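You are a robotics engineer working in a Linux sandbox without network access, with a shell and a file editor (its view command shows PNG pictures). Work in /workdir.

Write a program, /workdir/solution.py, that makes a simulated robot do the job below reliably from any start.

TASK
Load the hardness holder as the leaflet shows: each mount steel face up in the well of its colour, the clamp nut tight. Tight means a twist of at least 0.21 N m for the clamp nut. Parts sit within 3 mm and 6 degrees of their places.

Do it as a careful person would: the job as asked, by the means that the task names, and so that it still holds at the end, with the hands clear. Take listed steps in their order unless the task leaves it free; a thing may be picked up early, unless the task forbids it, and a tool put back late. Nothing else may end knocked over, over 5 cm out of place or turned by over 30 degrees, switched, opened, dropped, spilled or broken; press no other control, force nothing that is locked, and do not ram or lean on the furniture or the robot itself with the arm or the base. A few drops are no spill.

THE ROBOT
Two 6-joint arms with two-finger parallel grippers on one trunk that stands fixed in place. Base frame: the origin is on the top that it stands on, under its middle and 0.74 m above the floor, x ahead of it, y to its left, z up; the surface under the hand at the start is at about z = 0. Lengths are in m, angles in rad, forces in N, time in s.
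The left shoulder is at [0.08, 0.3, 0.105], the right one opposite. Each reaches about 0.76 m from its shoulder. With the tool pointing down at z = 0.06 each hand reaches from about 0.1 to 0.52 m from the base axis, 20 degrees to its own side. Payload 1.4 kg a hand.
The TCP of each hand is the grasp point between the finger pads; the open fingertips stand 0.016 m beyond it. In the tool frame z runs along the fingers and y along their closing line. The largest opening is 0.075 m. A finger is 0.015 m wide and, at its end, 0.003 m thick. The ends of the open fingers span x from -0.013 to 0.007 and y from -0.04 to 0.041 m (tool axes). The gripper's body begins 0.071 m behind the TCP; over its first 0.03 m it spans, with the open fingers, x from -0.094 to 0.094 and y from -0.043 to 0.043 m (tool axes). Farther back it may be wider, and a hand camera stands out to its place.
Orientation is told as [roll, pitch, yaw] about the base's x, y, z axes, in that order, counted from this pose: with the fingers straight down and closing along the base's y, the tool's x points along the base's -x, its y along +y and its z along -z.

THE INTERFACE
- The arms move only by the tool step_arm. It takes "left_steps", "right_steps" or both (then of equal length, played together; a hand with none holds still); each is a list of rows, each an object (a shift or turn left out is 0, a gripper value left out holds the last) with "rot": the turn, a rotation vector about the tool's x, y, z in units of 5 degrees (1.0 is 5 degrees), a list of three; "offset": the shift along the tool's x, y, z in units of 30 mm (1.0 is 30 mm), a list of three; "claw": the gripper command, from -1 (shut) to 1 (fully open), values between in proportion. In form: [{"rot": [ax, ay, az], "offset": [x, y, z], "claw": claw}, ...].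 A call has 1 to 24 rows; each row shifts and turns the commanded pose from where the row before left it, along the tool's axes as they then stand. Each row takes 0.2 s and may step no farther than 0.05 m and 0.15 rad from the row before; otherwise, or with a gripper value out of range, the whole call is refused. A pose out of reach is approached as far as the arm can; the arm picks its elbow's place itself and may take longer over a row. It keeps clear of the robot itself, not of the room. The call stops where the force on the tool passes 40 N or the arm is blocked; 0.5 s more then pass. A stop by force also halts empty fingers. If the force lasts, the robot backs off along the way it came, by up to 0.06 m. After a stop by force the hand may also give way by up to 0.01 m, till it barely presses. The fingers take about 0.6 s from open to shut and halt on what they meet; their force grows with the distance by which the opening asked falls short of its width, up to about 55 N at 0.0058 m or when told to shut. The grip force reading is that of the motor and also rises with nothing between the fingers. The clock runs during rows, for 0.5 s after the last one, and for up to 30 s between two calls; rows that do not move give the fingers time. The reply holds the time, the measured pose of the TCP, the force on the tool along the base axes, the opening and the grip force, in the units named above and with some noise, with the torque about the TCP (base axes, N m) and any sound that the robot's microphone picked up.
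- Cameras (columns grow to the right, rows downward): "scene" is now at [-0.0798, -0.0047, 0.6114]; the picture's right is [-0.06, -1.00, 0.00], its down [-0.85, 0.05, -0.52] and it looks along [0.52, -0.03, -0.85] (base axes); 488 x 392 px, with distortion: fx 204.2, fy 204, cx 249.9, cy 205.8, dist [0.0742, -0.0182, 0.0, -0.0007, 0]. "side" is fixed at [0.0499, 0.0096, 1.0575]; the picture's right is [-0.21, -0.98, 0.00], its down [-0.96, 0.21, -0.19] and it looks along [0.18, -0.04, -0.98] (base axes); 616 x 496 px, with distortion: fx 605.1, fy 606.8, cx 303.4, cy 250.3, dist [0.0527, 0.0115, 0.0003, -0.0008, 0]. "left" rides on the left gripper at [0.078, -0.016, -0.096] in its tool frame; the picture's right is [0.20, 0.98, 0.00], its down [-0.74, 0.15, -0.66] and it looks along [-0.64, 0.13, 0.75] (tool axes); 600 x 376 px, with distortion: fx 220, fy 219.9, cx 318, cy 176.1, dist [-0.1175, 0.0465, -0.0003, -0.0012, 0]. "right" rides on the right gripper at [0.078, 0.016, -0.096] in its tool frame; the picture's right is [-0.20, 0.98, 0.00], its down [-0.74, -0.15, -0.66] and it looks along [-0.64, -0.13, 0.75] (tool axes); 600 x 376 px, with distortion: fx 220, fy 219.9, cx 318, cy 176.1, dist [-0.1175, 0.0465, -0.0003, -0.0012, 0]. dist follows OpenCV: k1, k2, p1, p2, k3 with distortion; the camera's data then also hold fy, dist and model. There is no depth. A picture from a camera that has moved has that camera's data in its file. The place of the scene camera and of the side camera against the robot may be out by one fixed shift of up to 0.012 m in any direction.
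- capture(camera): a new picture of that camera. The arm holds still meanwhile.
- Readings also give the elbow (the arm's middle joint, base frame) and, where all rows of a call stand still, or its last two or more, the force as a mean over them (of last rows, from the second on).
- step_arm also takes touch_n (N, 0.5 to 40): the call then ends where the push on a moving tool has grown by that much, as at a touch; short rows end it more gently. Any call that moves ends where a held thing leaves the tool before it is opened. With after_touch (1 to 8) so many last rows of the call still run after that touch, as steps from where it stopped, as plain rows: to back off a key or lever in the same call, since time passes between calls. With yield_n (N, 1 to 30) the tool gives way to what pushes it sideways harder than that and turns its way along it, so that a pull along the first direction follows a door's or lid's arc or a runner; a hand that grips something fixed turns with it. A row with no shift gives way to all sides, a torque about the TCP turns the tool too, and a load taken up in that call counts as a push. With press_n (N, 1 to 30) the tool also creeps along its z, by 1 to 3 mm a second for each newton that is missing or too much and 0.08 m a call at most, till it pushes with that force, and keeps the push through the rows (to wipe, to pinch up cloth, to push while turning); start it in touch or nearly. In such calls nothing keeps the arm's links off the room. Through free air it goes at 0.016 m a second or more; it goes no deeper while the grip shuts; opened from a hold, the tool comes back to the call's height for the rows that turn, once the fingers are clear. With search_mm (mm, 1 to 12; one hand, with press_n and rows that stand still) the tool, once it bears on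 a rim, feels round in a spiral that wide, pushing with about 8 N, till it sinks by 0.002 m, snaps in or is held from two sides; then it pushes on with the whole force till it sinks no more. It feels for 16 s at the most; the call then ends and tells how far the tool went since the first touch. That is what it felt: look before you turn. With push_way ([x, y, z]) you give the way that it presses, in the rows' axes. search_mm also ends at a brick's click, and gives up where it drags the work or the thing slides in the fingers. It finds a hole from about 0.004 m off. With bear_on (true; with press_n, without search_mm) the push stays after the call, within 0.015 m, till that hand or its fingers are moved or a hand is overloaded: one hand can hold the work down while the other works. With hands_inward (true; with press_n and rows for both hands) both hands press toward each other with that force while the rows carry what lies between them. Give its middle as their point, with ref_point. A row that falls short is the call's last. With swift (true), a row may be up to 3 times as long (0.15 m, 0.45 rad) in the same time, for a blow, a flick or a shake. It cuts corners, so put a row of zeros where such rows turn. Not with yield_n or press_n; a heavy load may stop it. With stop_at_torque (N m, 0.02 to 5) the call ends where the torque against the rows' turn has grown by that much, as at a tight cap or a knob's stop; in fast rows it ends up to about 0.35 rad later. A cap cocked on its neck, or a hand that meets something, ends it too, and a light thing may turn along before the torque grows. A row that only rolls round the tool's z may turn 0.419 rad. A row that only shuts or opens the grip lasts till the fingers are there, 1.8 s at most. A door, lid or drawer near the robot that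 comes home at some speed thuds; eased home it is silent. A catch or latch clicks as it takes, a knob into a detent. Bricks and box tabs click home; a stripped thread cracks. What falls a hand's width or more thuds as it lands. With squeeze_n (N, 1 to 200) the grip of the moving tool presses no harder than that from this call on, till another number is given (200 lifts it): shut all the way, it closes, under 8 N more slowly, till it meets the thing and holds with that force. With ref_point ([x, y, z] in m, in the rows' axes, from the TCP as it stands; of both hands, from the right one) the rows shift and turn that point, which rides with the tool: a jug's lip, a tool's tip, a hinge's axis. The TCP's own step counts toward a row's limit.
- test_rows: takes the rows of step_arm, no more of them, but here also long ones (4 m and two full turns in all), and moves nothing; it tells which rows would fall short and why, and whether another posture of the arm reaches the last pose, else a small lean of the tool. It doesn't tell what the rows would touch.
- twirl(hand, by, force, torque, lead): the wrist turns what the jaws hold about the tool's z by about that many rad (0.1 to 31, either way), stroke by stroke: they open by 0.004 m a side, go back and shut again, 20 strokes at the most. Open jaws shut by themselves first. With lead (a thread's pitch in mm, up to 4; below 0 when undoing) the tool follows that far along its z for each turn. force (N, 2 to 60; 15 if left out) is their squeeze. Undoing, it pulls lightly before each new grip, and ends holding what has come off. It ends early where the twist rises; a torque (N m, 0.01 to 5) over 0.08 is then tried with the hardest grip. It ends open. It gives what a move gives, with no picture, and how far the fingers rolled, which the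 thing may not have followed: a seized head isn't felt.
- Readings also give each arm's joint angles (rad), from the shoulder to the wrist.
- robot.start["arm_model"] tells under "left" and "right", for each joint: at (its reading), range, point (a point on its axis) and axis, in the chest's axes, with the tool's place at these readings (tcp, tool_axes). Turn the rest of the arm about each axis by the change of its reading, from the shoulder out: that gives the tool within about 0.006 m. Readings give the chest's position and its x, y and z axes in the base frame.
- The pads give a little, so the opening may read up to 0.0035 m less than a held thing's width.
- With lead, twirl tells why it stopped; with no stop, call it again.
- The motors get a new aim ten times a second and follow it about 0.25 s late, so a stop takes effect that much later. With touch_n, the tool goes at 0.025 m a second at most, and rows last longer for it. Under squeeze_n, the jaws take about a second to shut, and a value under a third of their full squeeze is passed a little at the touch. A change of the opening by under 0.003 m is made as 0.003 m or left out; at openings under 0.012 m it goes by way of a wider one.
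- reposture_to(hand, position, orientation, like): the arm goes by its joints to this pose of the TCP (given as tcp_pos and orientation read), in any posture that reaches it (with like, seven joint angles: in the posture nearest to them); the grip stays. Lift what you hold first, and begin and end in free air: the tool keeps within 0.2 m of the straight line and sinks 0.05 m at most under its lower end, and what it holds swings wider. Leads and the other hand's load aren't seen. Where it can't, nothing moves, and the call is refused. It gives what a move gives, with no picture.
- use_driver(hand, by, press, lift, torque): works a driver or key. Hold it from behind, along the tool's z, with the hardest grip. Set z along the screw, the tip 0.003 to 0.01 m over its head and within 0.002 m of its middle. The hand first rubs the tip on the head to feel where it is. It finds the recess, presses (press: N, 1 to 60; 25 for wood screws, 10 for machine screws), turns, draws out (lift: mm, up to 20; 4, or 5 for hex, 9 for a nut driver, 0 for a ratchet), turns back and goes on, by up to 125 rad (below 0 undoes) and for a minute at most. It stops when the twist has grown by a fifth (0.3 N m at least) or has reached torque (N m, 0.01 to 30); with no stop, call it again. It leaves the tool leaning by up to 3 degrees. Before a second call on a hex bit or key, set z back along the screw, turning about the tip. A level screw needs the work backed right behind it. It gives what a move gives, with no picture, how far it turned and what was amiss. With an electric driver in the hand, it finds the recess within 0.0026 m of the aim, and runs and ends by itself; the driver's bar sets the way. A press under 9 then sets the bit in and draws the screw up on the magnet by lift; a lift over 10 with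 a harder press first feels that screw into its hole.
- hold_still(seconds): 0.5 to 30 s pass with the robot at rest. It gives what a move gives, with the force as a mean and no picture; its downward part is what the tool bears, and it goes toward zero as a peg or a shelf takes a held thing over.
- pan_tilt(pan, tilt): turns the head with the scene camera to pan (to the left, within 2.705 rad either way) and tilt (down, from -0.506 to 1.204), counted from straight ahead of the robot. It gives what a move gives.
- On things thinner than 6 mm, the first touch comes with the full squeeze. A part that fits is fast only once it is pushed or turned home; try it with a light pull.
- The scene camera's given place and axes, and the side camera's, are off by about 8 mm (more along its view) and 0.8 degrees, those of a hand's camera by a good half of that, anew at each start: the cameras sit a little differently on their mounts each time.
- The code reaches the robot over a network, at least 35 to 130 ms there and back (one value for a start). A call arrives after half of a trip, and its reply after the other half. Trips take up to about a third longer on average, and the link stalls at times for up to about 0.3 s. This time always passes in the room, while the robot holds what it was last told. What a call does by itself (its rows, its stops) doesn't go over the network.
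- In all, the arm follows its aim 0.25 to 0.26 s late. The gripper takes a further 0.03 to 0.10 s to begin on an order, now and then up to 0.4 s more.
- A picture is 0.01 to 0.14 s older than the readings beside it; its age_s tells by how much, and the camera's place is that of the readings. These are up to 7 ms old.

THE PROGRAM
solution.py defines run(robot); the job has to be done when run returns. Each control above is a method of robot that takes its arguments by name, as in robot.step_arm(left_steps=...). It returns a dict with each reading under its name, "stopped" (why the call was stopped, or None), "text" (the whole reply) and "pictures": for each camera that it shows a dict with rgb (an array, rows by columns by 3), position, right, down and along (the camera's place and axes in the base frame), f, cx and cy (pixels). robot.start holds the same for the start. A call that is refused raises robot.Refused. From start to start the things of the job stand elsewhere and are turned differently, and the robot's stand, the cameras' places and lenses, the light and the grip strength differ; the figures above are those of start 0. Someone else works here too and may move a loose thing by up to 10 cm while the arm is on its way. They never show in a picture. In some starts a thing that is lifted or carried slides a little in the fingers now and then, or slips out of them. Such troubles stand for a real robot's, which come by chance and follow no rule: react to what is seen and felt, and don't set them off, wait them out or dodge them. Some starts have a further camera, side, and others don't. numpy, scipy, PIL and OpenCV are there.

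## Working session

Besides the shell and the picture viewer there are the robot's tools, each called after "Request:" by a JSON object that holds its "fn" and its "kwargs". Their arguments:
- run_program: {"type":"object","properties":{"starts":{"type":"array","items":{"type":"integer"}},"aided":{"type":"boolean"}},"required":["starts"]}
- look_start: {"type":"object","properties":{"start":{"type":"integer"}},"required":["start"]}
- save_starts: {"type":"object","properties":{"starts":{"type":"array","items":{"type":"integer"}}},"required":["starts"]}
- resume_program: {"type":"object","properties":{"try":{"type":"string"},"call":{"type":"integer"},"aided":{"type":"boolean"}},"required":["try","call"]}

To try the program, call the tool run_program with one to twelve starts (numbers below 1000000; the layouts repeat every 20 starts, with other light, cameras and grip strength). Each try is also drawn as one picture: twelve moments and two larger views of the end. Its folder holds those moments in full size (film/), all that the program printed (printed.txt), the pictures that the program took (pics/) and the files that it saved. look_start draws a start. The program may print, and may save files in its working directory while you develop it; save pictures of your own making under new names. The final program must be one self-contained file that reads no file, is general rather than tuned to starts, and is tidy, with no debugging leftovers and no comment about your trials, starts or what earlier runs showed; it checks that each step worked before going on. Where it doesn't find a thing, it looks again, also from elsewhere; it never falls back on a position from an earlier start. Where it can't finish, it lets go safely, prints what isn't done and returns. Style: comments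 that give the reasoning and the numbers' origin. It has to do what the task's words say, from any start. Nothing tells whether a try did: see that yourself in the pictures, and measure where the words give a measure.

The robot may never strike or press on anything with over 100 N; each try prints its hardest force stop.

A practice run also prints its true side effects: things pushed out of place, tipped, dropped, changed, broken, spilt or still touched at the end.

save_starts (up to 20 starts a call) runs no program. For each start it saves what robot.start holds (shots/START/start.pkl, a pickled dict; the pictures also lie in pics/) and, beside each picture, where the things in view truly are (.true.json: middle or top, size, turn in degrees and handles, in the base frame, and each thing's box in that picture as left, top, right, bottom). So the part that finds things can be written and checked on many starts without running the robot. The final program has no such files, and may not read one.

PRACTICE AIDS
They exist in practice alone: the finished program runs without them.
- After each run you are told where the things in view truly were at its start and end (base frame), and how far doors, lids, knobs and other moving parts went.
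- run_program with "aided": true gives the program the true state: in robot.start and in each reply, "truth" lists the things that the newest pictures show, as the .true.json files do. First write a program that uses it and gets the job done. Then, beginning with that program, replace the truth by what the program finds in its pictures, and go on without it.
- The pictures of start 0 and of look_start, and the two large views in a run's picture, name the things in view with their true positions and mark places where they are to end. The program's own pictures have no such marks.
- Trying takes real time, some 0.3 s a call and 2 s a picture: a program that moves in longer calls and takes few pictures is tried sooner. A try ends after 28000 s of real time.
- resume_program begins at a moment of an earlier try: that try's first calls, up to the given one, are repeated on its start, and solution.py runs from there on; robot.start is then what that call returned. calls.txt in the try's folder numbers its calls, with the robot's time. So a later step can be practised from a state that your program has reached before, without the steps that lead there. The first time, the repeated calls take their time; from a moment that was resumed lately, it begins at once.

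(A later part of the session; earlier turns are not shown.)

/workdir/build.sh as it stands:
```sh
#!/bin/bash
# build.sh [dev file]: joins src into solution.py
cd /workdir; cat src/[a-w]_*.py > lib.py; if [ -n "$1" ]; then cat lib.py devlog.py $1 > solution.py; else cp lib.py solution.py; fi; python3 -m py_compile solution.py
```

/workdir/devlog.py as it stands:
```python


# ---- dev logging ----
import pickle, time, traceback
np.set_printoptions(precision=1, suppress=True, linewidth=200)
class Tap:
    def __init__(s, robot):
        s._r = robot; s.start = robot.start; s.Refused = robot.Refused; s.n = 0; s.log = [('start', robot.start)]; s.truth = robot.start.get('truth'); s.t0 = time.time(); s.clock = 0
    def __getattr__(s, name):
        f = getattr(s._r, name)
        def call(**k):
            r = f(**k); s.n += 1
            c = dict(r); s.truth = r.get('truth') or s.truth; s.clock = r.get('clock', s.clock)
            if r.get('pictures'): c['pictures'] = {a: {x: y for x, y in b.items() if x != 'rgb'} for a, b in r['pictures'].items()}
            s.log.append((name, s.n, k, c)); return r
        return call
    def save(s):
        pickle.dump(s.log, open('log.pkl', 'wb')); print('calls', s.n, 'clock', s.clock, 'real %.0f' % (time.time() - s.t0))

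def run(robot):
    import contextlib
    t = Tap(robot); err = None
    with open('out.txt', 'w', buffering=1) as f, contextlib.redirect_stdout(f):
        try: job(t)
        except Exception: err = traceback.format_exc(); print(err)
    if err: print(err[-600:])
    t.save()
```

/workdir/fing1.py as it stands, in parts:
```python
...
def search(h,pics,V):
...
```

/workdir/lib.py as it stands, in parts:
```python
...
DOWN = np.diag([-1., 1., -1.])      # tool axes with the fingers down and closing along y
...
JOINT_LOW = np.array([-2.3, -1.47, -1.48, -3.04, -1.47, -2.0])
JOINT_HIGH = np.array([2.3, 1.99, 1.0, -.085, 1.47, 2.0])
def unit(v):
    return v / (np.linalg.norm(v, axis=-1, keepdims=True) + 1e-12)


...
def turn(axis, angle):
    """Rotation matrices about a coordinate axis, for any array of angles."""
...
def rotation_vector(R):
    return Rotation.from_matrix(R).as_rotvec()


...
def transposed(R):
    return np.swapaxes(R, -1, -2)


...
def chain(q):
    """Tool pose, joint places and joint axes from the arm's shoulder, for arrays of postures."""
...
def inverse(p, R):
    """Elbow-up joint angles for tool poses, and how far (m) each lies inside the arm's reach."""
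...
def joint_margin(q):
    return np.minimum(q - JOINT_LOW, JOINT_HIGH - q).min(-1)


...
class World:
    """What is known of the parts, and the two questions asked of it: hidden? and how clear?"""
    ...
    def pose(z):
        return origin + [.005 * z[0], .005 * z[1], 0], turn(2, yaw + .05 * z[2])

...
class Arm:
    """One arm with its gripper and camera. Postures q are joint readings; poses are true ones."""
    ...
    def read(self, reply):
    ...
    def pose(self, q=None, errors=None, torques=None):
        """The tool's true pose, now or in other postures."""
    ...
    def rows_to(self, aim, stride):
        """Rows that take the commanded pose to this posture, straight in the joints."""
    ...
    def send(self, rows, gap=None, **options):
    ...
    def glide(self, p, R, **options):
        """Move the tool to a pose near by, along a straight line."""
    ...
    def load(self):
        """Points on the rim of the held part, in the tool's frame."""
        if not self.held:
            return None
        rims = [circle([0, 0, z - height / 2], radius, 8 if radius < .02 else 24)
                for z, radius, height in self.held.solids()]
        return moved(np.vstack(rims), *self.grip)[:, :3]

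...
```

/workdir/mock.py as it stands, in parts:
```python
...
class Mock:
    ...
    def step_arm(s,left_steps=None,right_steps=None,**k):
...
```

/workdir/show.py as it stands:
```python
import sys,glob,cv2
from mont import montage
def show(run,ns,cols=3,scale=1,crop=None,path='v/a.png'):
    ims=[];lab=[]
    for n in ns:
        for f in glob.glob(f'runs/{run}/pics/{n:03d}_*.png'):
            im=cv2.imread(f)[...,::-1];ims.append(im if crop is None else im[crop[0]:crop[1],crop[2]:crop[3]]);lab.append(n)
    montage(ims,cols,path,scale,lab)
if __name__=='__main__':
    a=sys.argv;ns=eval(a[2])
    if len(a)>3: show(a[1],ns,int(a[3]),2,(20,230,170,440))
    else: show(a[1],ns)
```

View /workdir/v/a.png

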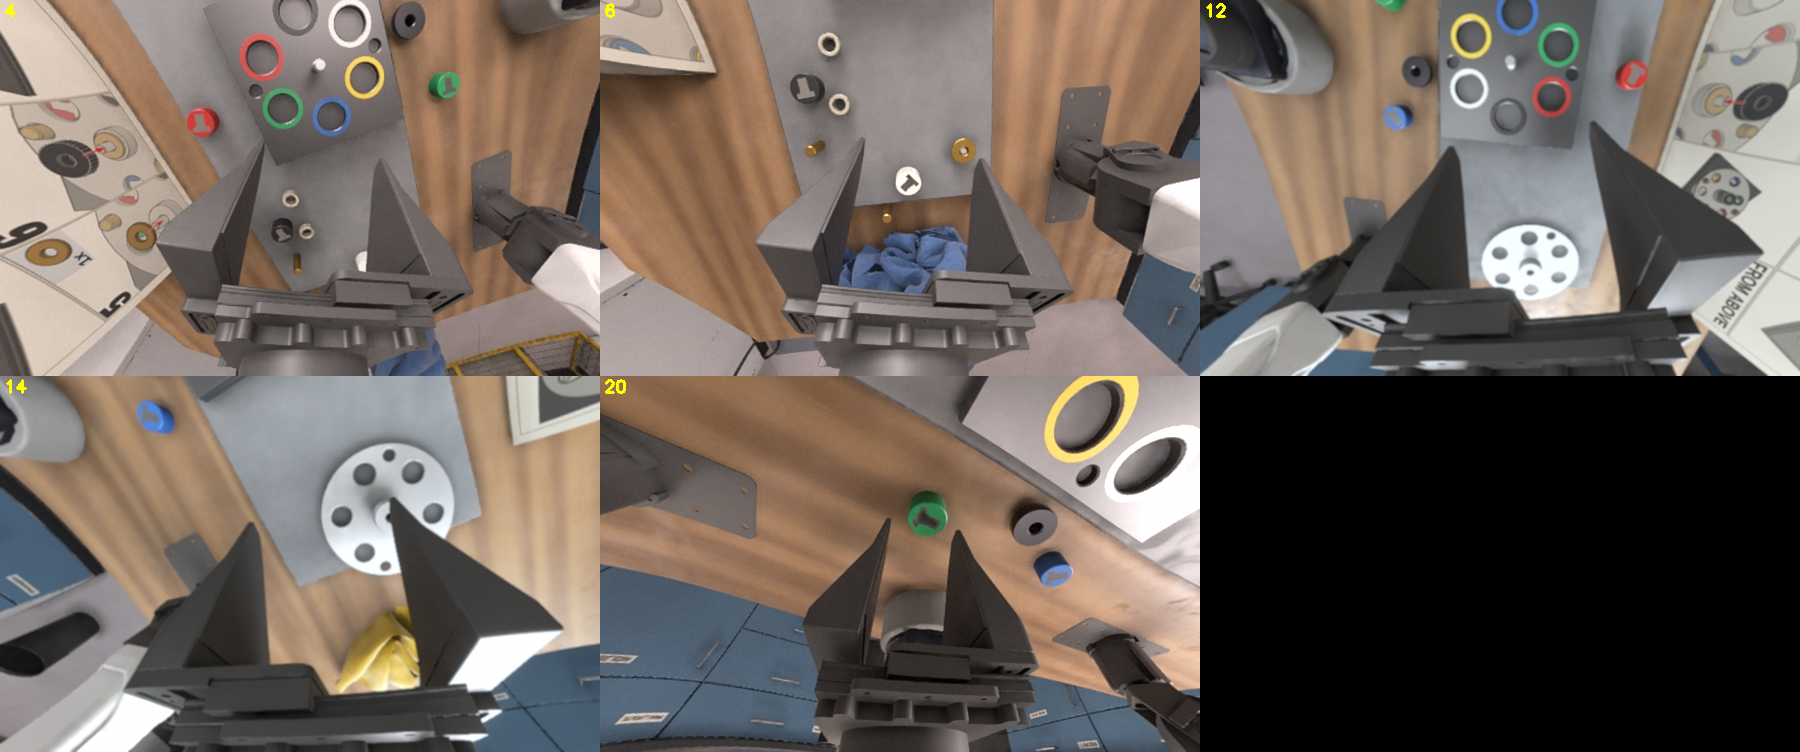

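```bash
cd /workdir && ls runs/007_start15/pics/*.png | tr '\n' ' '; cat runs/007_start15/calls.txt | tr '\n' ';'; python3 -c "
import pickle,numpy as np
L=pickle.load(open('runs/007_start15/log.pkl','rb'))
for e in L[13:]:
    if e[0]=='step_arm': print(e[1],len(list(e[2].values())[0]),[l for l in e[3]['text'].split('\n') if l.startswith('left') and ('pos' in l or 'force' in l or 'angles' in l) or not l.startswith(('left','right','chest','head'))],np.sum([r.get('offset',[0,0,0]) for r in e[2]['left_steps']],0)*30)
"; python3 show.py 007_start15 'range(15,40)'
```

```text
runs/007_start15/pics/000_left.png runs/007_start15/pics/000_right.png runs/007_start15/pics/000_scene.png runs/007_start15/pics/000_side.png runs/007_start15/pics/004_left.png runs/007_start15/pics/006_left.png runs/007_start15/pics/012_right.png runs/007_start15/pics/014_right.png runs/007_start15/pics/020_left.png runs/007_start15/pics/022_left.png runs/007_start15/pics/024_left.png 1 1.8 s step_arm;2 5.3 s step_arm;3 5.4 s capture;4 8.0 s step_arm;5 8.1 s capture;6 11.3 s step_arm;7 12.9 s step_arm;8 16.6 s step_arm;9 16.7 s capture;10 19.3 s step_arm;11 19.4 s capture;12 23.3 s step_arm;13 28.9 s step_arm;14 30.7 s step_arm;15 30.7 s capture;16 32.4 s step_arm;17 32.4 s capture;18 33.4 s step_arm;19 33.5 s capture;20 34.8 s step_arm;13 24 ['clock: 28.9', 'left_tcp_pos: [0.1582, 0.0688, 0.0793]', 'left_contact_force: [1.9, -2.1, 0.6]', 'left_grip_force: 0.2', 'left_joint angles: [1.312, -0.075, 0.0, 2.073, 1.082, 1.538, -1.239]'] [-186.67100225 -395.74946105  101.5078684 ]
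14 6 ['clock: 30.7', 'left_tcp_pos: [0.1193, 0.0601, 0.0601]', 'left_contact_force: [0.4, -0.4, 0.2]', 'left_mean force: [0.27, 0.07, 1.6]', 'left_grip_force: 0.0', 'left_joint angles: [1.478, -0.082, 0.0, 2.157, 1.019, 1.532, -1.365]'] [-36.39247514 -15.42672748  29.37924466]
16 5 ['clock: 32.4', 'left_tcp_pos: [0.1155, 0.056, 0.0402]', 'left_contact_force: [0.1, -0.1, 1.3]', 'left_mean force: [0.91, 0.0, 1.33]', 'left_grip_force: 0.1', 'left_joint angles: [1.491, -0.054, 0.0, 2.215, 0.92, 1.527, -1.346]'] [-4.39712639  0.55165863 20.20448003]
18 4 ['clock: 33.4', 'left_tcp_pos: [0.1147, 0.057, 0.0385]', 'left_contact_force: [1.1, -0.1, 1.8]', 'left_grip_force: 0.1', 'left_joint angles: [1.491, -0.054, 0.0, 2.22, 0.916, 1.524, -1.347]'] [-0.52619611  1.08708375 12.71419739]
20 3 ['clock: 34.8', 'left_tcp_pos: [0.1158, 0.0557, 0.0392]', 'left_contact_force: [-0.2, 0.4, 2.4]', 'left_mean force: [-0.05, -0.14, 2.69]', 'left_grip_force: 0.9', 'left_joint angles: [1.491, -0.054, 0.0, 2.218, 0.915, 1.531, -1.347]', 'stopped in row 1 (left hand): the held thing left the tool; the commanded pose is now the measured one'] [0 0 0]
```

View /workdir/runs/007_start15/film.png

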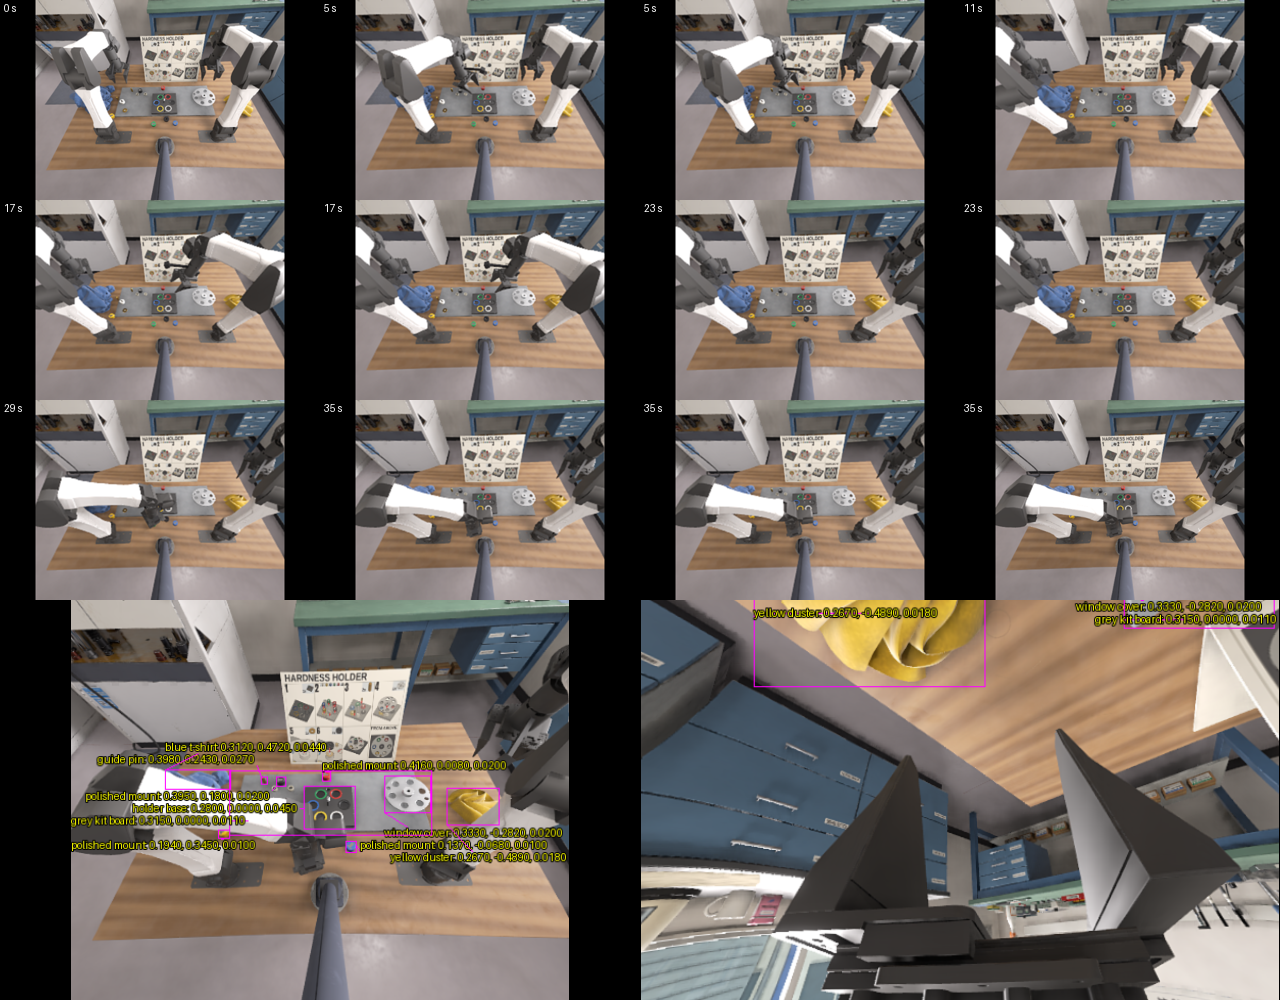

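```bash
cd /workdir && python3 show.py 007_start15 '[20,22,24]' 3; cat > replay.py <<'EOF'
import pickle,glob,cv2,numpy as np
def loadlog(run):
    L=pickle.load(open(f'/workdir/runs/{run}/log.pkl','rb'));F=[f for f in sorted(glob.glob(f'/workdir/runs/{run}/pics/*.png'),key=lambda f:int(f.split('/')[-1].split('_')[0])) if '/000_' not in f]
    caps=[e for e in L if e[0]=='capture'];F=F[len(F)-len(caps):]
    for e,f in zip(caps,F): e[3]['file']=f
    return L
def rgb(e): return np.ascontiguousarray(cv2.imread(e[3]['file'])[...,::-1])
EOF
```

```text
(no output)
```

View /workdir/v/a.png

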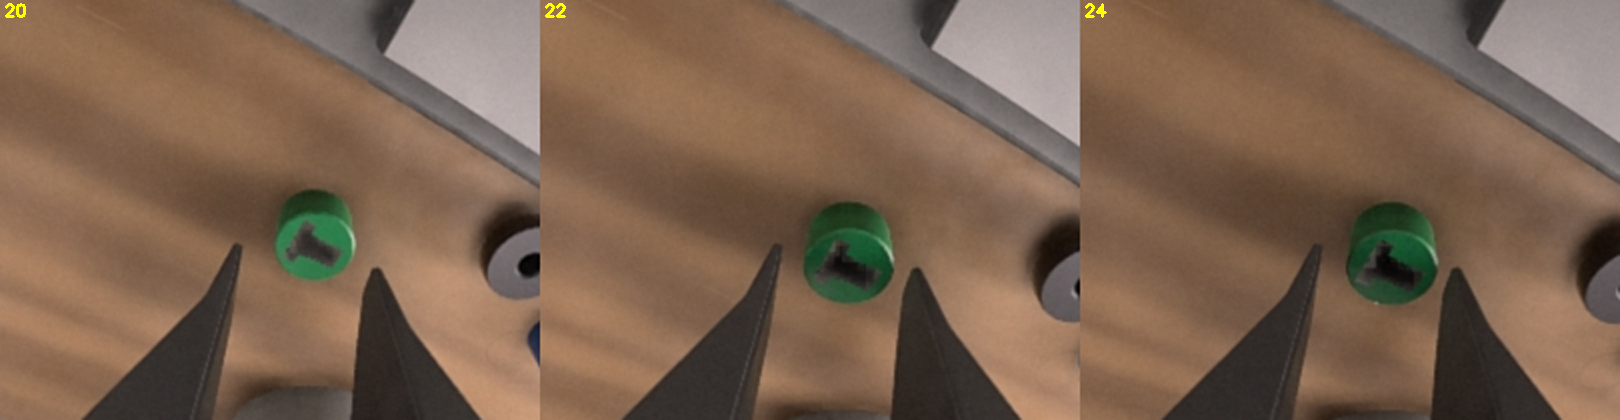

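```bash
cd /workdir && cat > e5.py <<'EOF'
def job(robot):
    st=robot.start
    r=robot.test_rows(left_steps=[{'offset':[0,0,.2]},{'offset':[0,0,.2]},{'offset':[0,0,.2]}]);print({k:v for k,v in r.items() if k!='truth'})
    r=robot.test_rows(left_steps=[{'offset':[0,0,-2]}]);print({k:v for k,v in r.items() if k!='truth'})
    r=robot.test_rows(left_steps=[{'offset':[0,0,-2]},{'offset':[12,0,0]},{'offset':[-32,0,0]}]);print({k:v for k,v in r.items() if k!='truth'})
    r=robot.test_rows(left_steps=[{'offset':[0,0,-2]},{'offset':[0,8,0]},{'offset':[0,0,2]}]);print({k:v for k,v in r.items() if k!='truth'})
    r=robot.step_arm(left_steps=[{'offset':[0,0,.2]},{'offset':[0,0,.2]},{},{}]);print({k:v for k,v in r.items() if k not in('truth','text') and 'right' not in k},r['text'][-300:])
    r=robot.step_arm(left_steps=[{'offset':[0,0,-1]}]*3);print(r['left_tcp_pos'])
    r=robot.reposture_to(hand='left',position=[.25,.2,.12],orientation=[0,0,0]);print(r['text'])
    r=robot.step_arm(left_steps=[{}]*3);print(r['left_tcp_pos'],r['left_orientation'])
EOF
./build.sh e5.py
```

```text
(no output)
```

Request:
{"fn": "resume_program", "kwargs": {"try": "runs/007_start15", "call": 16}}

```text
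start 15: the program ran to its end; ended at 37 s after 8 calls; force stops 0; side effects: none; picture: runs/008_start15/film.png
truly, at the start (base frame, m): polished mount middle [0.395, 0.18, 0.02], turned -176.0 degrees; polished mount middle [0.416, 0.008, 0.02], turned 161.0 degrees; polished mount middle [0.133, 0.069, 0.01], turned 180.0 degrees; polished mount middle [0.137, -0.068, 0.01], turned -139.0 degrees; polished mount middle [0.194, 0.345, 0.01], turned -151.0 degrees; polished mount middle [0.299, 0.296, 0.02], turned -51.0 degrees; guide pin middle [0.33, 0.338, 0.017], turned 148.0 degrees; guide pin middle [0.398, 0.243, 0.027], turned -157.0 degrees; window cover middle [0.333, -0.282, 0.02], turned -22.0 degrees; clamp washer middle [0.23, 0.265, 0.02], turned -90.0 degrees; clamp nut middle [0.165, -0.012, 0.008], turned -96.0 degrees; blue t-shirt middle [0.312, 0.472, 0.044], its own corners (two of the hem, then the upper outer ends) [[0.32, 0.378, 0.003], [0.294, 0.482, 0.002], [0.441, 0.391, 0.012], [0.253, 0.403, 0.001]], the middle of its top edge [0.344, 0.582, 0.005], 12% lying open; yellow duster middle [0.267, -0.489, 0.018], its own corners [[0.304, -0.417, 0.001], [0.345, -0.531, 0.001], [0.293, -0.564, 0.016], [0.185, -0.499, 0.001]], 23% lying open; hardness holder leaflet middle [0.589, -0.06, 0.133], turned -91.0 degrees; grey kit board middle [0.315, 0.0, 0.011], turned -90.0 degrees; holder base middle [0.28, 0.0, 0.045], turned -90.0 degrees
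truly, at the end (base frame, m): polished mount middle [0.395, 0.18, 0.02], turned -176.0 degrees; polished mount middle [0.416, 0.008, 0.02], turned 161.0 degrees; polished mount middle [0.133, 0.069, 0.01], turned 180.0 degrees; polished mount middle [0.137, -0.068, 0.01], turned -139.0 degrees; polished mount middle [0.194, 0.345, 0.01], turned -151.0 degrees; polished mount middle [0.299, 0.296, 0.02], turned -51.0 degrees; guide pin middle [0.33, 0.338, 0.017], turned 148.0 degrees; guide pin middle [0.398, 0.243, 0.027], turned -157.0 degrees; window cover middle [0.333, -0.282, 0.02], turned -22.0 degrees; clamp washer middle [0.23, 0.265, 0.02], turned -90.0 degrees; clamp nut middle [0.165, -0.012, 0.008], turned -96.0 degrees; yellow duster middle [0.267, -0.489, 0.018], its own corners [[0.304, -0.417, 0.001], [0.345, -0.531, 0.001], [0.293, -0.564, 0.016], [0.185, -0.499, 0.001]], 23% lying open; holder base middle [0.28, 0.0, 0.045], turned -90.0 degrees; grey kit board middle [0.315, 0.0, 0.011], turned -90.0 degrees; blue t-shirt middle [0.312, 0.472, 0.044], its own corners (two of the hem, then the upper outer ends) [[0.32, 0.378, 0.003], [0.294, 0.482, 0.002], [0.441, 0.391, 0.012], [0.253, 0.403, 0.001]], the middle of its top edge [0.344, 0.582, 0.005], 12% lying open; hardness holder leaflet middle [0.589, -0.06, 0.133], turned -91.0 degrees
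calls 8 clock 37.0 real 5
```

```bash
cd /workdir && cat runs/008_start15/out.txt
```

```text
{'stopped': None, 'text': "left hand would fall short: row 1, 2, 3 (row 1: the arm would meet the robot's body; short by 0.004 m and 0.0 rad; no clear posture reaches the last pose from here; it does with the tool turned by [-0.227, 0.122, 0.0] rad about the base axes)", 'left hand would fall short': "row 1, 2, 3 (row 1: the arm would meet the robot's body; short by 0.004 m and 0.0 rad; no clear posture reaches the last pose from here; it does with the tool turned by [-0.227, 0.122, 0.0] rad about the base axes)", 'pictures': {}}
{'stopped': None, 'text': 'every row is in reach', 'every row is in reach': '', 'pictures': {}}
{'stopped': None, 'text': 'left hand would fall short: row 2, 3 (row 2: joint 6 at its end (1 is at the shoulder); short by 0.18 m and 0.0 rad; no clear posture reaches the last pose from here)', 'left hand would fall short': 'row 2, 3 (row 2: joint 6 at its end (1 is at the shoulder); short by 0.18 m and 0.0 rad; no clear posture reaches the last pose from here)', 'pictures': {}}
{'stopped': None, 'text': 'left hand would fall short: row 2 (row 2: joint 4 at its end (1 is at the shoulder); short by 0.014 m and 0.0 rad; another posture of the arm reaches the last pose)', 'left hand would fall short': 'row 2 (row 2: joint 4 at its end (1 is at the shoulder); short by 0.014 m and 0.0 rad; another posture of the arm reaches the last pose)', 'pictures': {}}
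{'stopped': None, 'clock': 33.3, 'left_tcp_pos': [0.1153, 0.0556, 0.0386], 'left_orientation': [0.052, -0.057, -2.838], 'left_contact_force': [1.2, -0.5, 0.9], 'left_torque': [0.07, -0.05, -0.01], 'left_finger_gap': 0.0419, 'left_grip_force': 0.1, 'left_joint angles': [1.491, -0.052, 0.0, 2.22, 0.911, 1.527, -1.346], 'left_elbow': [0.0598, 0.294, 0.369], 'left hand out of reach, approached as far as the arm can': "row 1 (row 1: the arm would meet the robot's body; short by 0.005 m and 0.0 rad)", "left joints allow a turn about the tool's z of": [0.0, -0.349], 'chest position': [-0.0001, -0.0001, 0.105], 'chest axes': [[1.0, 0.0, 0.0], [0.0, 1.0, 0.0], [0.0, 0.0, 1.0]], 'head pan, tilt': [-0.007, 1.037], 'pictures': {}} joint angles: [-0.501, 0.105, 0.0, 1.471, 1.314, 1.581, 0.002]
right_elbow: [0.102, -0.3229, 0.3682]
left joints allow a turn about the tool's z of: [0.0, -0.349]
chest position: [-0.0001, -0.0001, 0.105]
chest axes: [[1.0, 0.0, 0.0], [0.0, 1.0, 0.0], [0.0, 0.0, 1.0]]
head pan, tilt: [-0.007, 1.037]
[0.1176, 0.0554, 0.1135]
clock: 35.9
left_tcp_pos: [0.2482, 0.2006, 0.118]
left_orientation: [-0.012, -0.012, -0.073]
left_contact_force: [-2.4, 0.7, -0.9]
left_torque: [-0.03, -0.03, -0.01]
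left_finger_gap: 0.0419
left_grip_force: 0.2
left_joint angles: [0.412, -0.084, 0.0, 1.932, 1.278, 1.562, 0.339]
left_elbow: [0.0578, 0.301, 0.368]
right_tcp_pos: [0.331, -0.4504, 0.1824]
right_orientation: [-0.011, -0.251, -0.502]
right_contact_force: [-1.7, 1.6, -1.1]
right_torque: [0.07, 0.03, -0.04]
right_finger_gap: 0.0749
right_grip_force: 0.0
right_joint angles: [-0.501, 0.105, 0.0, 1.471, 1.314, 1.581, 0.002]
right_elbow: [0.102, -0.3229, 0.3682]
chest position: [-0.0001, -0.0001, 0.105]
chest axes: [[1.0, 0.0, 0.0], [0.0, 1.0, 0.0], [0.0, 0.0, 1.0]]
head pan, tilt: [-0.007, 1.037]
[0.248, 0.1989, 0.1181] [-0.012, -0.01, -0.019]
```

```bash
cd /workdir && cat > e6.py <<'EOF'
def job(robot):
    w=World();a=Arm(robot,'left',w,np.zeros(3),np.eye(3))
    a.glide(a.pose()[0]+[-.05,-.03,.05],a.pose()[1])
    q0=np.array([-.4,.0,.1,-.25,0,0])
    def mid(tag):
        out=[]
        for s in(1,-1):
            a.send(a.rows_to(q0-s*.1,.045));a.send(a.rows_to(q0,.02)+[{}]*5);out.append(a.aim-a.q)
        print(tag,'mid',(out[0]+out[1])*500,'half',(out[0]-out[1])*500)
    mid('base');mid('base')
    for dq in([.2,.1,-.1,-.1,.2,.3],[-.2,-.1,.1,-.1,-.2,-.3]):
        p,R=chain(q0+dq)[:2];r=robot.reposture_to(hand='left',position=list(p+a.shoulder),orientation=list(Rotation.from_matrix(R@DOWN).as_euler('xyz')));a.read(r);a.aim=q0+dq;print((a.aim-a.q)*1e3);mid('reposture')
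    for k in range(2):
        r=robot.step_arm(left_steps=[{'offset':[0,0,-.3]}]*3,touch_n=.5);print(r['stopped'],r['clock']);a.read(r);a.aim=a.q.copy();mid('touch')
    r=robot.step_arm(left_steps=[{'offset':[0,0,-1]}]*6);print([k for k in r if 'reach' in k],r['stopped']);a.read(r);a.aim=a.q.copy();mid('reach')
    r=robot.step_arm(left_steps=[{}],yield_n=5);print(r['text'][-200:]);a.read(r);a.aim=a.q.copy();mid('yield')
    a.send(a.rows_to(np.array([-.8,.0,.2,-.2,0,0]),.04))
    rng=np.random.default_rng(0);out=[];keep=a.aim.copy()
    while len(out)<900:
        if len(out)%2: p=np.array([rng.uniform(.08,.17),rng.uniform(-.1,.13),rng.uniform(.015,.1)])
        else: az=rng.uniform(-1.5,.8);r=rng.uniform(.06,.17);p=np.array([.06+r*np.cos(az),.3+r*np.sin(az),rng.uniform(.015,.1)])
        R=turn(2,rng.uniform(0,6.3))@turn(1,rng.uniform(-.6,.6))@DOWN;q,sp=inverse(p-a.shoulder,R)
        if sp<.01 or joint_margin(q)<0:continue
        via=inverse(p-a.shoulder+.15*unit((p-[0,.3*(1-len(out)%2),0])*[1,1,0])+[0,0,.02],R)[0];via=np.clip(via,JOINT_LOW,JOINT_HIGH)
        P,RR=chain(np.vstack([np.linspace(keep,via,6),np.linspace(via,q,5)[1:]]))[:2]
        rows=[{'offset':list(RR[i].T@(P[i+1]-P[i])/.03),'rot':list(np.degrees(rotation_vector(RR[i].T@RR[i+1]))/5)} for i in range(9)]
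        out.append((q,robot.test_rows(left_steps=rows)['text']))
    pickle.dump(out,open('reach.pkl','wb'))
EOF
./build.sh e6.py
```

```text
(no output)
```

Request:
{"fn": "run_program", "kwargs": {"starts": [15], "aided": true}}

```text
start 15: the program ran to its end; ended at 108 s after 940 calls; force stops 0; side effects: none; picture: runs/009_start15/film.png
truly, at the start (base frame, m): polished mount middle [0.395, 0.18, 0.02], turned -176.0 degrees; polished mount middle [0.416, 0.008, 0.02], turned 161.0 degrees; polished mount middle [0.133, 0.069, 0.01], turned 180.0 degrees; polished mount middle [0.137, -0.068, 0.01], turned -139.0 degrees; polished mount middle [0.194, 0.345, 0.01], turned -151.0 degrees; polished mount middle [0.299, 0.296, 0.02], turned -51.0 degrees; guide pin middle [0.33, 0.338, 0.017], turned 148.0 degrees; guide pin middle [0.398, 0.243, 0.027], turned -157.0 degrees; window cover middle [0.333, -0.282, 0.02], turned -22.0 degrees; clamp washer middle [0.23, 0.265, 0.02], turned -90.0 degrees; clamp nut middle [0.165, -0.012, 0.008], turned -96.0 degrees; blue t-shirt middle [0.312, 0.472, 0.044], its own corners (two of the hem, then the upper outer ends) [[0.32, 0.378, 0.003], [0.294, 0.482, 0.002], [0.441, 0.391, 0.012], [0.253, 0.403, 0.001]], the middle of its top edge [0.344, 0.582, 0.005], 12% lying open; yellow duster middle [0.267, -0.489, 0.018], its own corners [[0.304, -0.417, 0.001], [0.345, -0.531, 0.001], [0.293, -0.564, 0.016], [0.185, -0.499, 0.001]], 23% lying open; hardness holder leaflet middle [0.589, -0.06, 0.133], turned -91.0 degrees; grey kit board middle [0.315, 0.0, 0.011], turned -90.0 degrees; holder base middle [0.28, 0.0, 0.045], turned -90.0 degrees
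truly, at the end (base frame, m): polished mount middle [0.395, 0.18, 0.02], turned -176.0 degrees; polished mount middle [0.416, 0.008, 0.02], turned 161.0 degrees; polished mount middle [0.133, 0.069, 0.01], turned 180.0 degrees; polished mount middle [0.137, -0.068, 0.01], turned -139.0 degrees; polished mount middle [0.194, 0.345, 0.01], turned -151.0 degrees; polished mount middle [0.299, 0.296, 0.02], turned -51.0 degrees; guide pin middle [0.33, 0.338, 0.017], turned 148.0 degrees; guide pin middle [0.398, 0.243, 0.027], turned -157.0 degrees; window cover middle [0.333, -0.282, 0.02], turned -22.0 degrees; clamp washer middle [0.23, 0.265, 0.02], turned -90.0 degrees; clamp nut middle [0.165, -0.012, 0.008], turned -96.0 degrees; holder base middle [0.28, 0.0, 0.045], turned -90.0 degrees; grey kit board middle [0.315, 0.0, 0.011], turned -90.0 degrees; yellow duster middle [0.267, -0.489, 0.018], its own corners [[0.304, -0.417, 0.001], [0.345, -0.531, 0.001], [0.293, -0.564, 0.016], [0.185, -0.499, 0.001]], 23% lying open; hardness holder leaflet middle [0.589, -0.06, 0.133], turned -91.0 degrees; blue t-shirt middle [0.312, 0.472, 0.044], its own corners (two of the hem, then the upper outer ends) [[0.32, 0.378, 0.003], [0.294, 0.482, 0.002], [0.441, 0.391, 0.012], [0.253, 0.403, 0.001]], the middle of its top edge [0.344, 0.582, 0.005], 12% lying open
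calls 940 clock 68.8 real 151
```

```bash
cd /workdir && cat runs/009_start15/out.txt; cat > t5.py <<'EOF'
from lib import *
import pickle,re,collections
np.set_printoptions(precision=3,suppress=True,linewidth=200)
D=pickle.load(open('runs/009_start15/reach.pkl','rb'))
print(collections.Counter(re.sub(r'[\d\.\-]+','#',t.split(': ')[-1].split(';')[0]) for q,t in D))
q=np.array([d[0] for d in D]);bad=np.array([bool(re.search(r'\b9 \(',d[1])) for d in D]);anyb=np.array(['short' in d[1] for d in D])
print(bad[::2].mean(),bad[1::2].mean(),(anyb&~bad).mean())
p,R,pl,ax=chain(q);p=p+[.06,.3,.105]
pickle.dump((q,bad),open('v/self.pkl','wb'))
for k in range(0,60,2):
    if bad[k]:print(p[k],q[k],D[k][1][28:140])
EOF
python3 t5.py
```

```text
base mid [-1.4 -3.2 -1.6 -1.4 -0.9  2.8] half [ 9.  15.4 19.6 16.9 15.9 12.3]
base mid [ 0.7  0.  -4.7  0.  -0.2  1.2] half [ 8.3 19.4 16.8 19.3 12.8 11.5]
[  4.3  19.3 -27.6 -20.   31.   44.7]
reposture mid [ 1.7 -4.2  0.6 -3.  -2.  -3.8] half [10.4 17.8 18.5 16.3 13.3 10.6]
[ -4.6 -17.9  14.  -30.9 -32.5 -47.9]
reposture mid [-2.1 -1.6 -2.  -1.   0.  -1. ] half [10.  19.2 17.1 18.2 12.2 11.9]
stopped in row 2 (left hand): the force on the tool changed by as much as was asked; the commanded pose now lies on the row's line, as far along as the tool got 35.0
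touch mid [  5.7   0.  -21.2   1.1  -0.2  -2.7] half [ 8.  22.8 13.7 18.5 11.8 10.9]
None 44.1
touch mid [  6.5  18.8  18.4 -24.9  12.7  10.7] half [ 8.8 16.2 18.5 17.6 12.5  8.5]
['left hand out of reach, approached as far as the arm can'] None
reach mid [  7.1  12.7   6.7 -30.2  12.7   7.2] half [ 9.  20.2 14.4 20.7 15.1 12.3]
eft joints allow a turn about the tool's z of: [2.094, -2.094]
chest position: [-0.0001, -0.0001, 0.105]
chest axes: [[1.0, 0.0, 0.0], [0.0, 1.0, 0.0], [0.0, 0.0, 1.0]]
head pan, tilt: [-0.007, 1.037]
yield mid [ 8.1 22.7 12.2 22.3 17.2 13.9] half [ 9.4 19.3 15.  19.9 15.  12.7]
Counter({'every row is in reach': 601, "the arm would meet the robot's body": 238, 'joint # at its end (# is at the shoulder)': 29, 'the arm would meet the other arm': 21, "the arm can't take that pose from this posture": 11})
0.3888888888888889 0.16 0.057777777777777775
[0.15  0.297 0.018] [ 0.039 -0.036  0.879 -0.468 -0.024  0.061] row 9 (row 9: the arm would meet the robot's body; short by 0.013 m and 0.0 rad; no clear posture reaches the la
[0.116 0.322 0.088] [ 0.279 -0.394  0.8   -0.131  0.018 -0.065] row 9 (row 9: the arm would meet the robot's body; short by 0.032 m and 0.0 rad; no clear posture reaches the la
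[0.142 0.326 0.09 ] [ 0.317 -0.783  0.857 -0.271  0.01   0.051] row 9 (row 9: the arm would meet the robot's body; short by 0.032 m and 0.0 rad; no clear posture reaches the la
[0.171 0.328 0.06 ] [ 0.013 -0.632  0.928 -0.319 -0.1   -1.345] row 9 (row 9: the arm would meet the robot's body; short by 0.008 m and 0.0 rad; no clear posture reaches the la
[0.105 0.207 0.092] [-1.651 -0.617  0.828 -0.168  0.084 -1.093] row 9 (row 9: the arm would meet the robot's body; short by 0.009 m and 0.0 rad; no clear posture reaches the la
[0.12  0.289 0.081] [-0.153 -0.566  0.858 -0.184 -0.004  0.032] row 9 (row 9: the arm would meet the robot's body; short by 0.036 m and 0.0 rad; no clear posture reaches the la
[0.17  0.315 0.058] [ 0.488 -0.604  0.936 -0.214 -0.475 -1.825] row 9 (row 9: the arm would meet the robot's body; short by 0.015 m and 0.0 rad; no clear posture reaches the la
[0.15  0.332 0.083] [ 0.475 -0.721  0.865 -0.241  0.134  0.938] row 9 (row 9: the arm would meet the robot's body; short by 0.017 m and 0.0 rad; no clear posture reaches the la
[0.169 0.346 0.084] [ 0.359 -0.619  0.825 -0.374 -0.063 -0.356] row 9 (row 9: the arm would meet the robot's body; short by 0.022 m and 0.0 rad; no clear posture reaches the la
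[0.175 0.347 0.056] [ 0.035 -0.622  0.956 -0.329  0.513  1.58 ] row 9 (row 9: the arm would meet the robot's body; short by 0.005 m and 0.0 rad; no clear posture reaches the la
[0.155 0.339 0.055] [-0.229 -0.47   0.948 -0.336  0.164 -0.852] row 9 (row 9: the arm would meet the robot's body; short by 0.016 m and 0.0 rad; no clear posture reaches the la
[0.141 0.276 0.081] [ 0.25  -0.624  0.875 -0.188 -0.068  0.819] row 9 (row 9: the arm would meet the robot's body; short by 0.024 m and 0.0 rad; no clear posture reaches the la
[0.169 0.234 0.074] [-1.28  -0.596  0.947 -0.279  0.27  -1.305] row 9 (row 9: the arm would meet the robot's body; short by 0.012 m and 0.0 rad; no clear posture reaches the la
```

```bash
cd /workdir && cat > t5.py <<'EOF'
from lib import *
import pickle,re,collections
from scipy.optimize import minimize
np.set_printoptions(precision=3,suppress=True,linewidth=200)
D=pickle.load(open('runs/009_start15/reach.pkl','rb'))
D=[(i,)+d for i,d in enumerate(D) if 'every' in d[1] or ("robot's body" in d[1] and re.search(r'\b9 \(',d[1]))]
q=np.array([d[1] for d in D]);bad=np.array(['every' not in d[2] for d in D]);own=np.array([d[0]%2==0 for d in D])
p,R,pl,ax=chain(q);S=np.array([.06,.3,.105]);p=p+S;pl=pl+S
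def seg(P,a,b):
    d=b-a;t=np.clip(((P-a[:,None])*d[:,None]).sum(-1)/(d*d).sum(-1)[:,None],0,1);return np.linalg.norm(P-a[:,None]-t[...,None]*d[:,None],axis=-1)
def model(x,gap=.075):
    # spheres in tool frame: fingers, body(2), camera, motor, wrist
    C=np.array([[0,gap/2,0],[0,-gap/2,0],[-.02,gap/2+.01,-.05],[-.02,-gap/2-.01,-.05],[x[0],x[1],-.085],[x[0],-x[1],-.085],[x[2],-.016,x[3]],[-.044,0,-.125],[-.044,0,-.166]]);r=np.array([x[4],x[4],x[5],x[5],x[6],x[6],x[7],x[8],x[8]])
    P=p[:,None]+C@transposed(R);P=np.concatenate([P,pl[:,3:4]],1);r=np.r_[r,x[9]]
    n=len(p);T=lambda v:np.tile(v,(n,1))
    d1=seg(P,T([.06,.3,0]),T([.06,.3,x[10]]))-x[11]-r
    d2=seg(P,pl[:,1],pl[:,2])-x[12]-r
    d3=seg(P,T([x[15],0,0]),T([x[15],0,x[13]]))-x[14]-r
    d4=seg(P,T([x[15],0,0]),T([-.1,0,.6]))-x[16]-r
    return np.minimum(np.minimum(d1,d2),np.minimum(d3,d4)).min(1)
x0=np.array([-.044,.02,.078,-.096,.012,.03,.04,.03,.035,.035,.1,.045,.04,.07,.055,0,.03])
f=lambda x:np.logaddexp(0,np.where(bad,1,-1)*model(x)/.002).sum()+(((x-x0)/.012)**2).sum()
x=minimize(f,x0,method='Powell').x;print(x)
for nm,m in(('own',own),('post',~own)):
    d=model(x);print(nm,(bad&m).sum(),np.sort(d[bad&m])[-8:]*1e3,np.sort(d[~bad&m])[:8]*1e3,[( (d[~bad&m]>t).mean()).round(2) for t in(0,.005,.01)])
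EOF
python3 t5.py
```

```text
[-0.038  0.029  0.069 -0.112  0.011  0.026  0.058  0.027  0.035  0.056  0.1    0.044  0.038  0.056  0.065 -0.033  0.05 ]
own 175 [13.32  13.773 14.804 15.813 21.296 24.494 24.757 25.106] [-13.003 -11.362 -10.173  -9.427  -9.28   -5.515  -4.802  -4.61 ] [np.float64(0.93), np.float64(0.83), np.float64(0.74)]
post 61 [ 2.471  2.932  4.293  4.399  6.797  8.337 22.707 33.556] [-19.631  -5.723  -4.365  -4.119  -2.237  -2.074  -0.151   1.542] [np.float64(0.98), np.float64(0.94), np.float64(0.91)]
```

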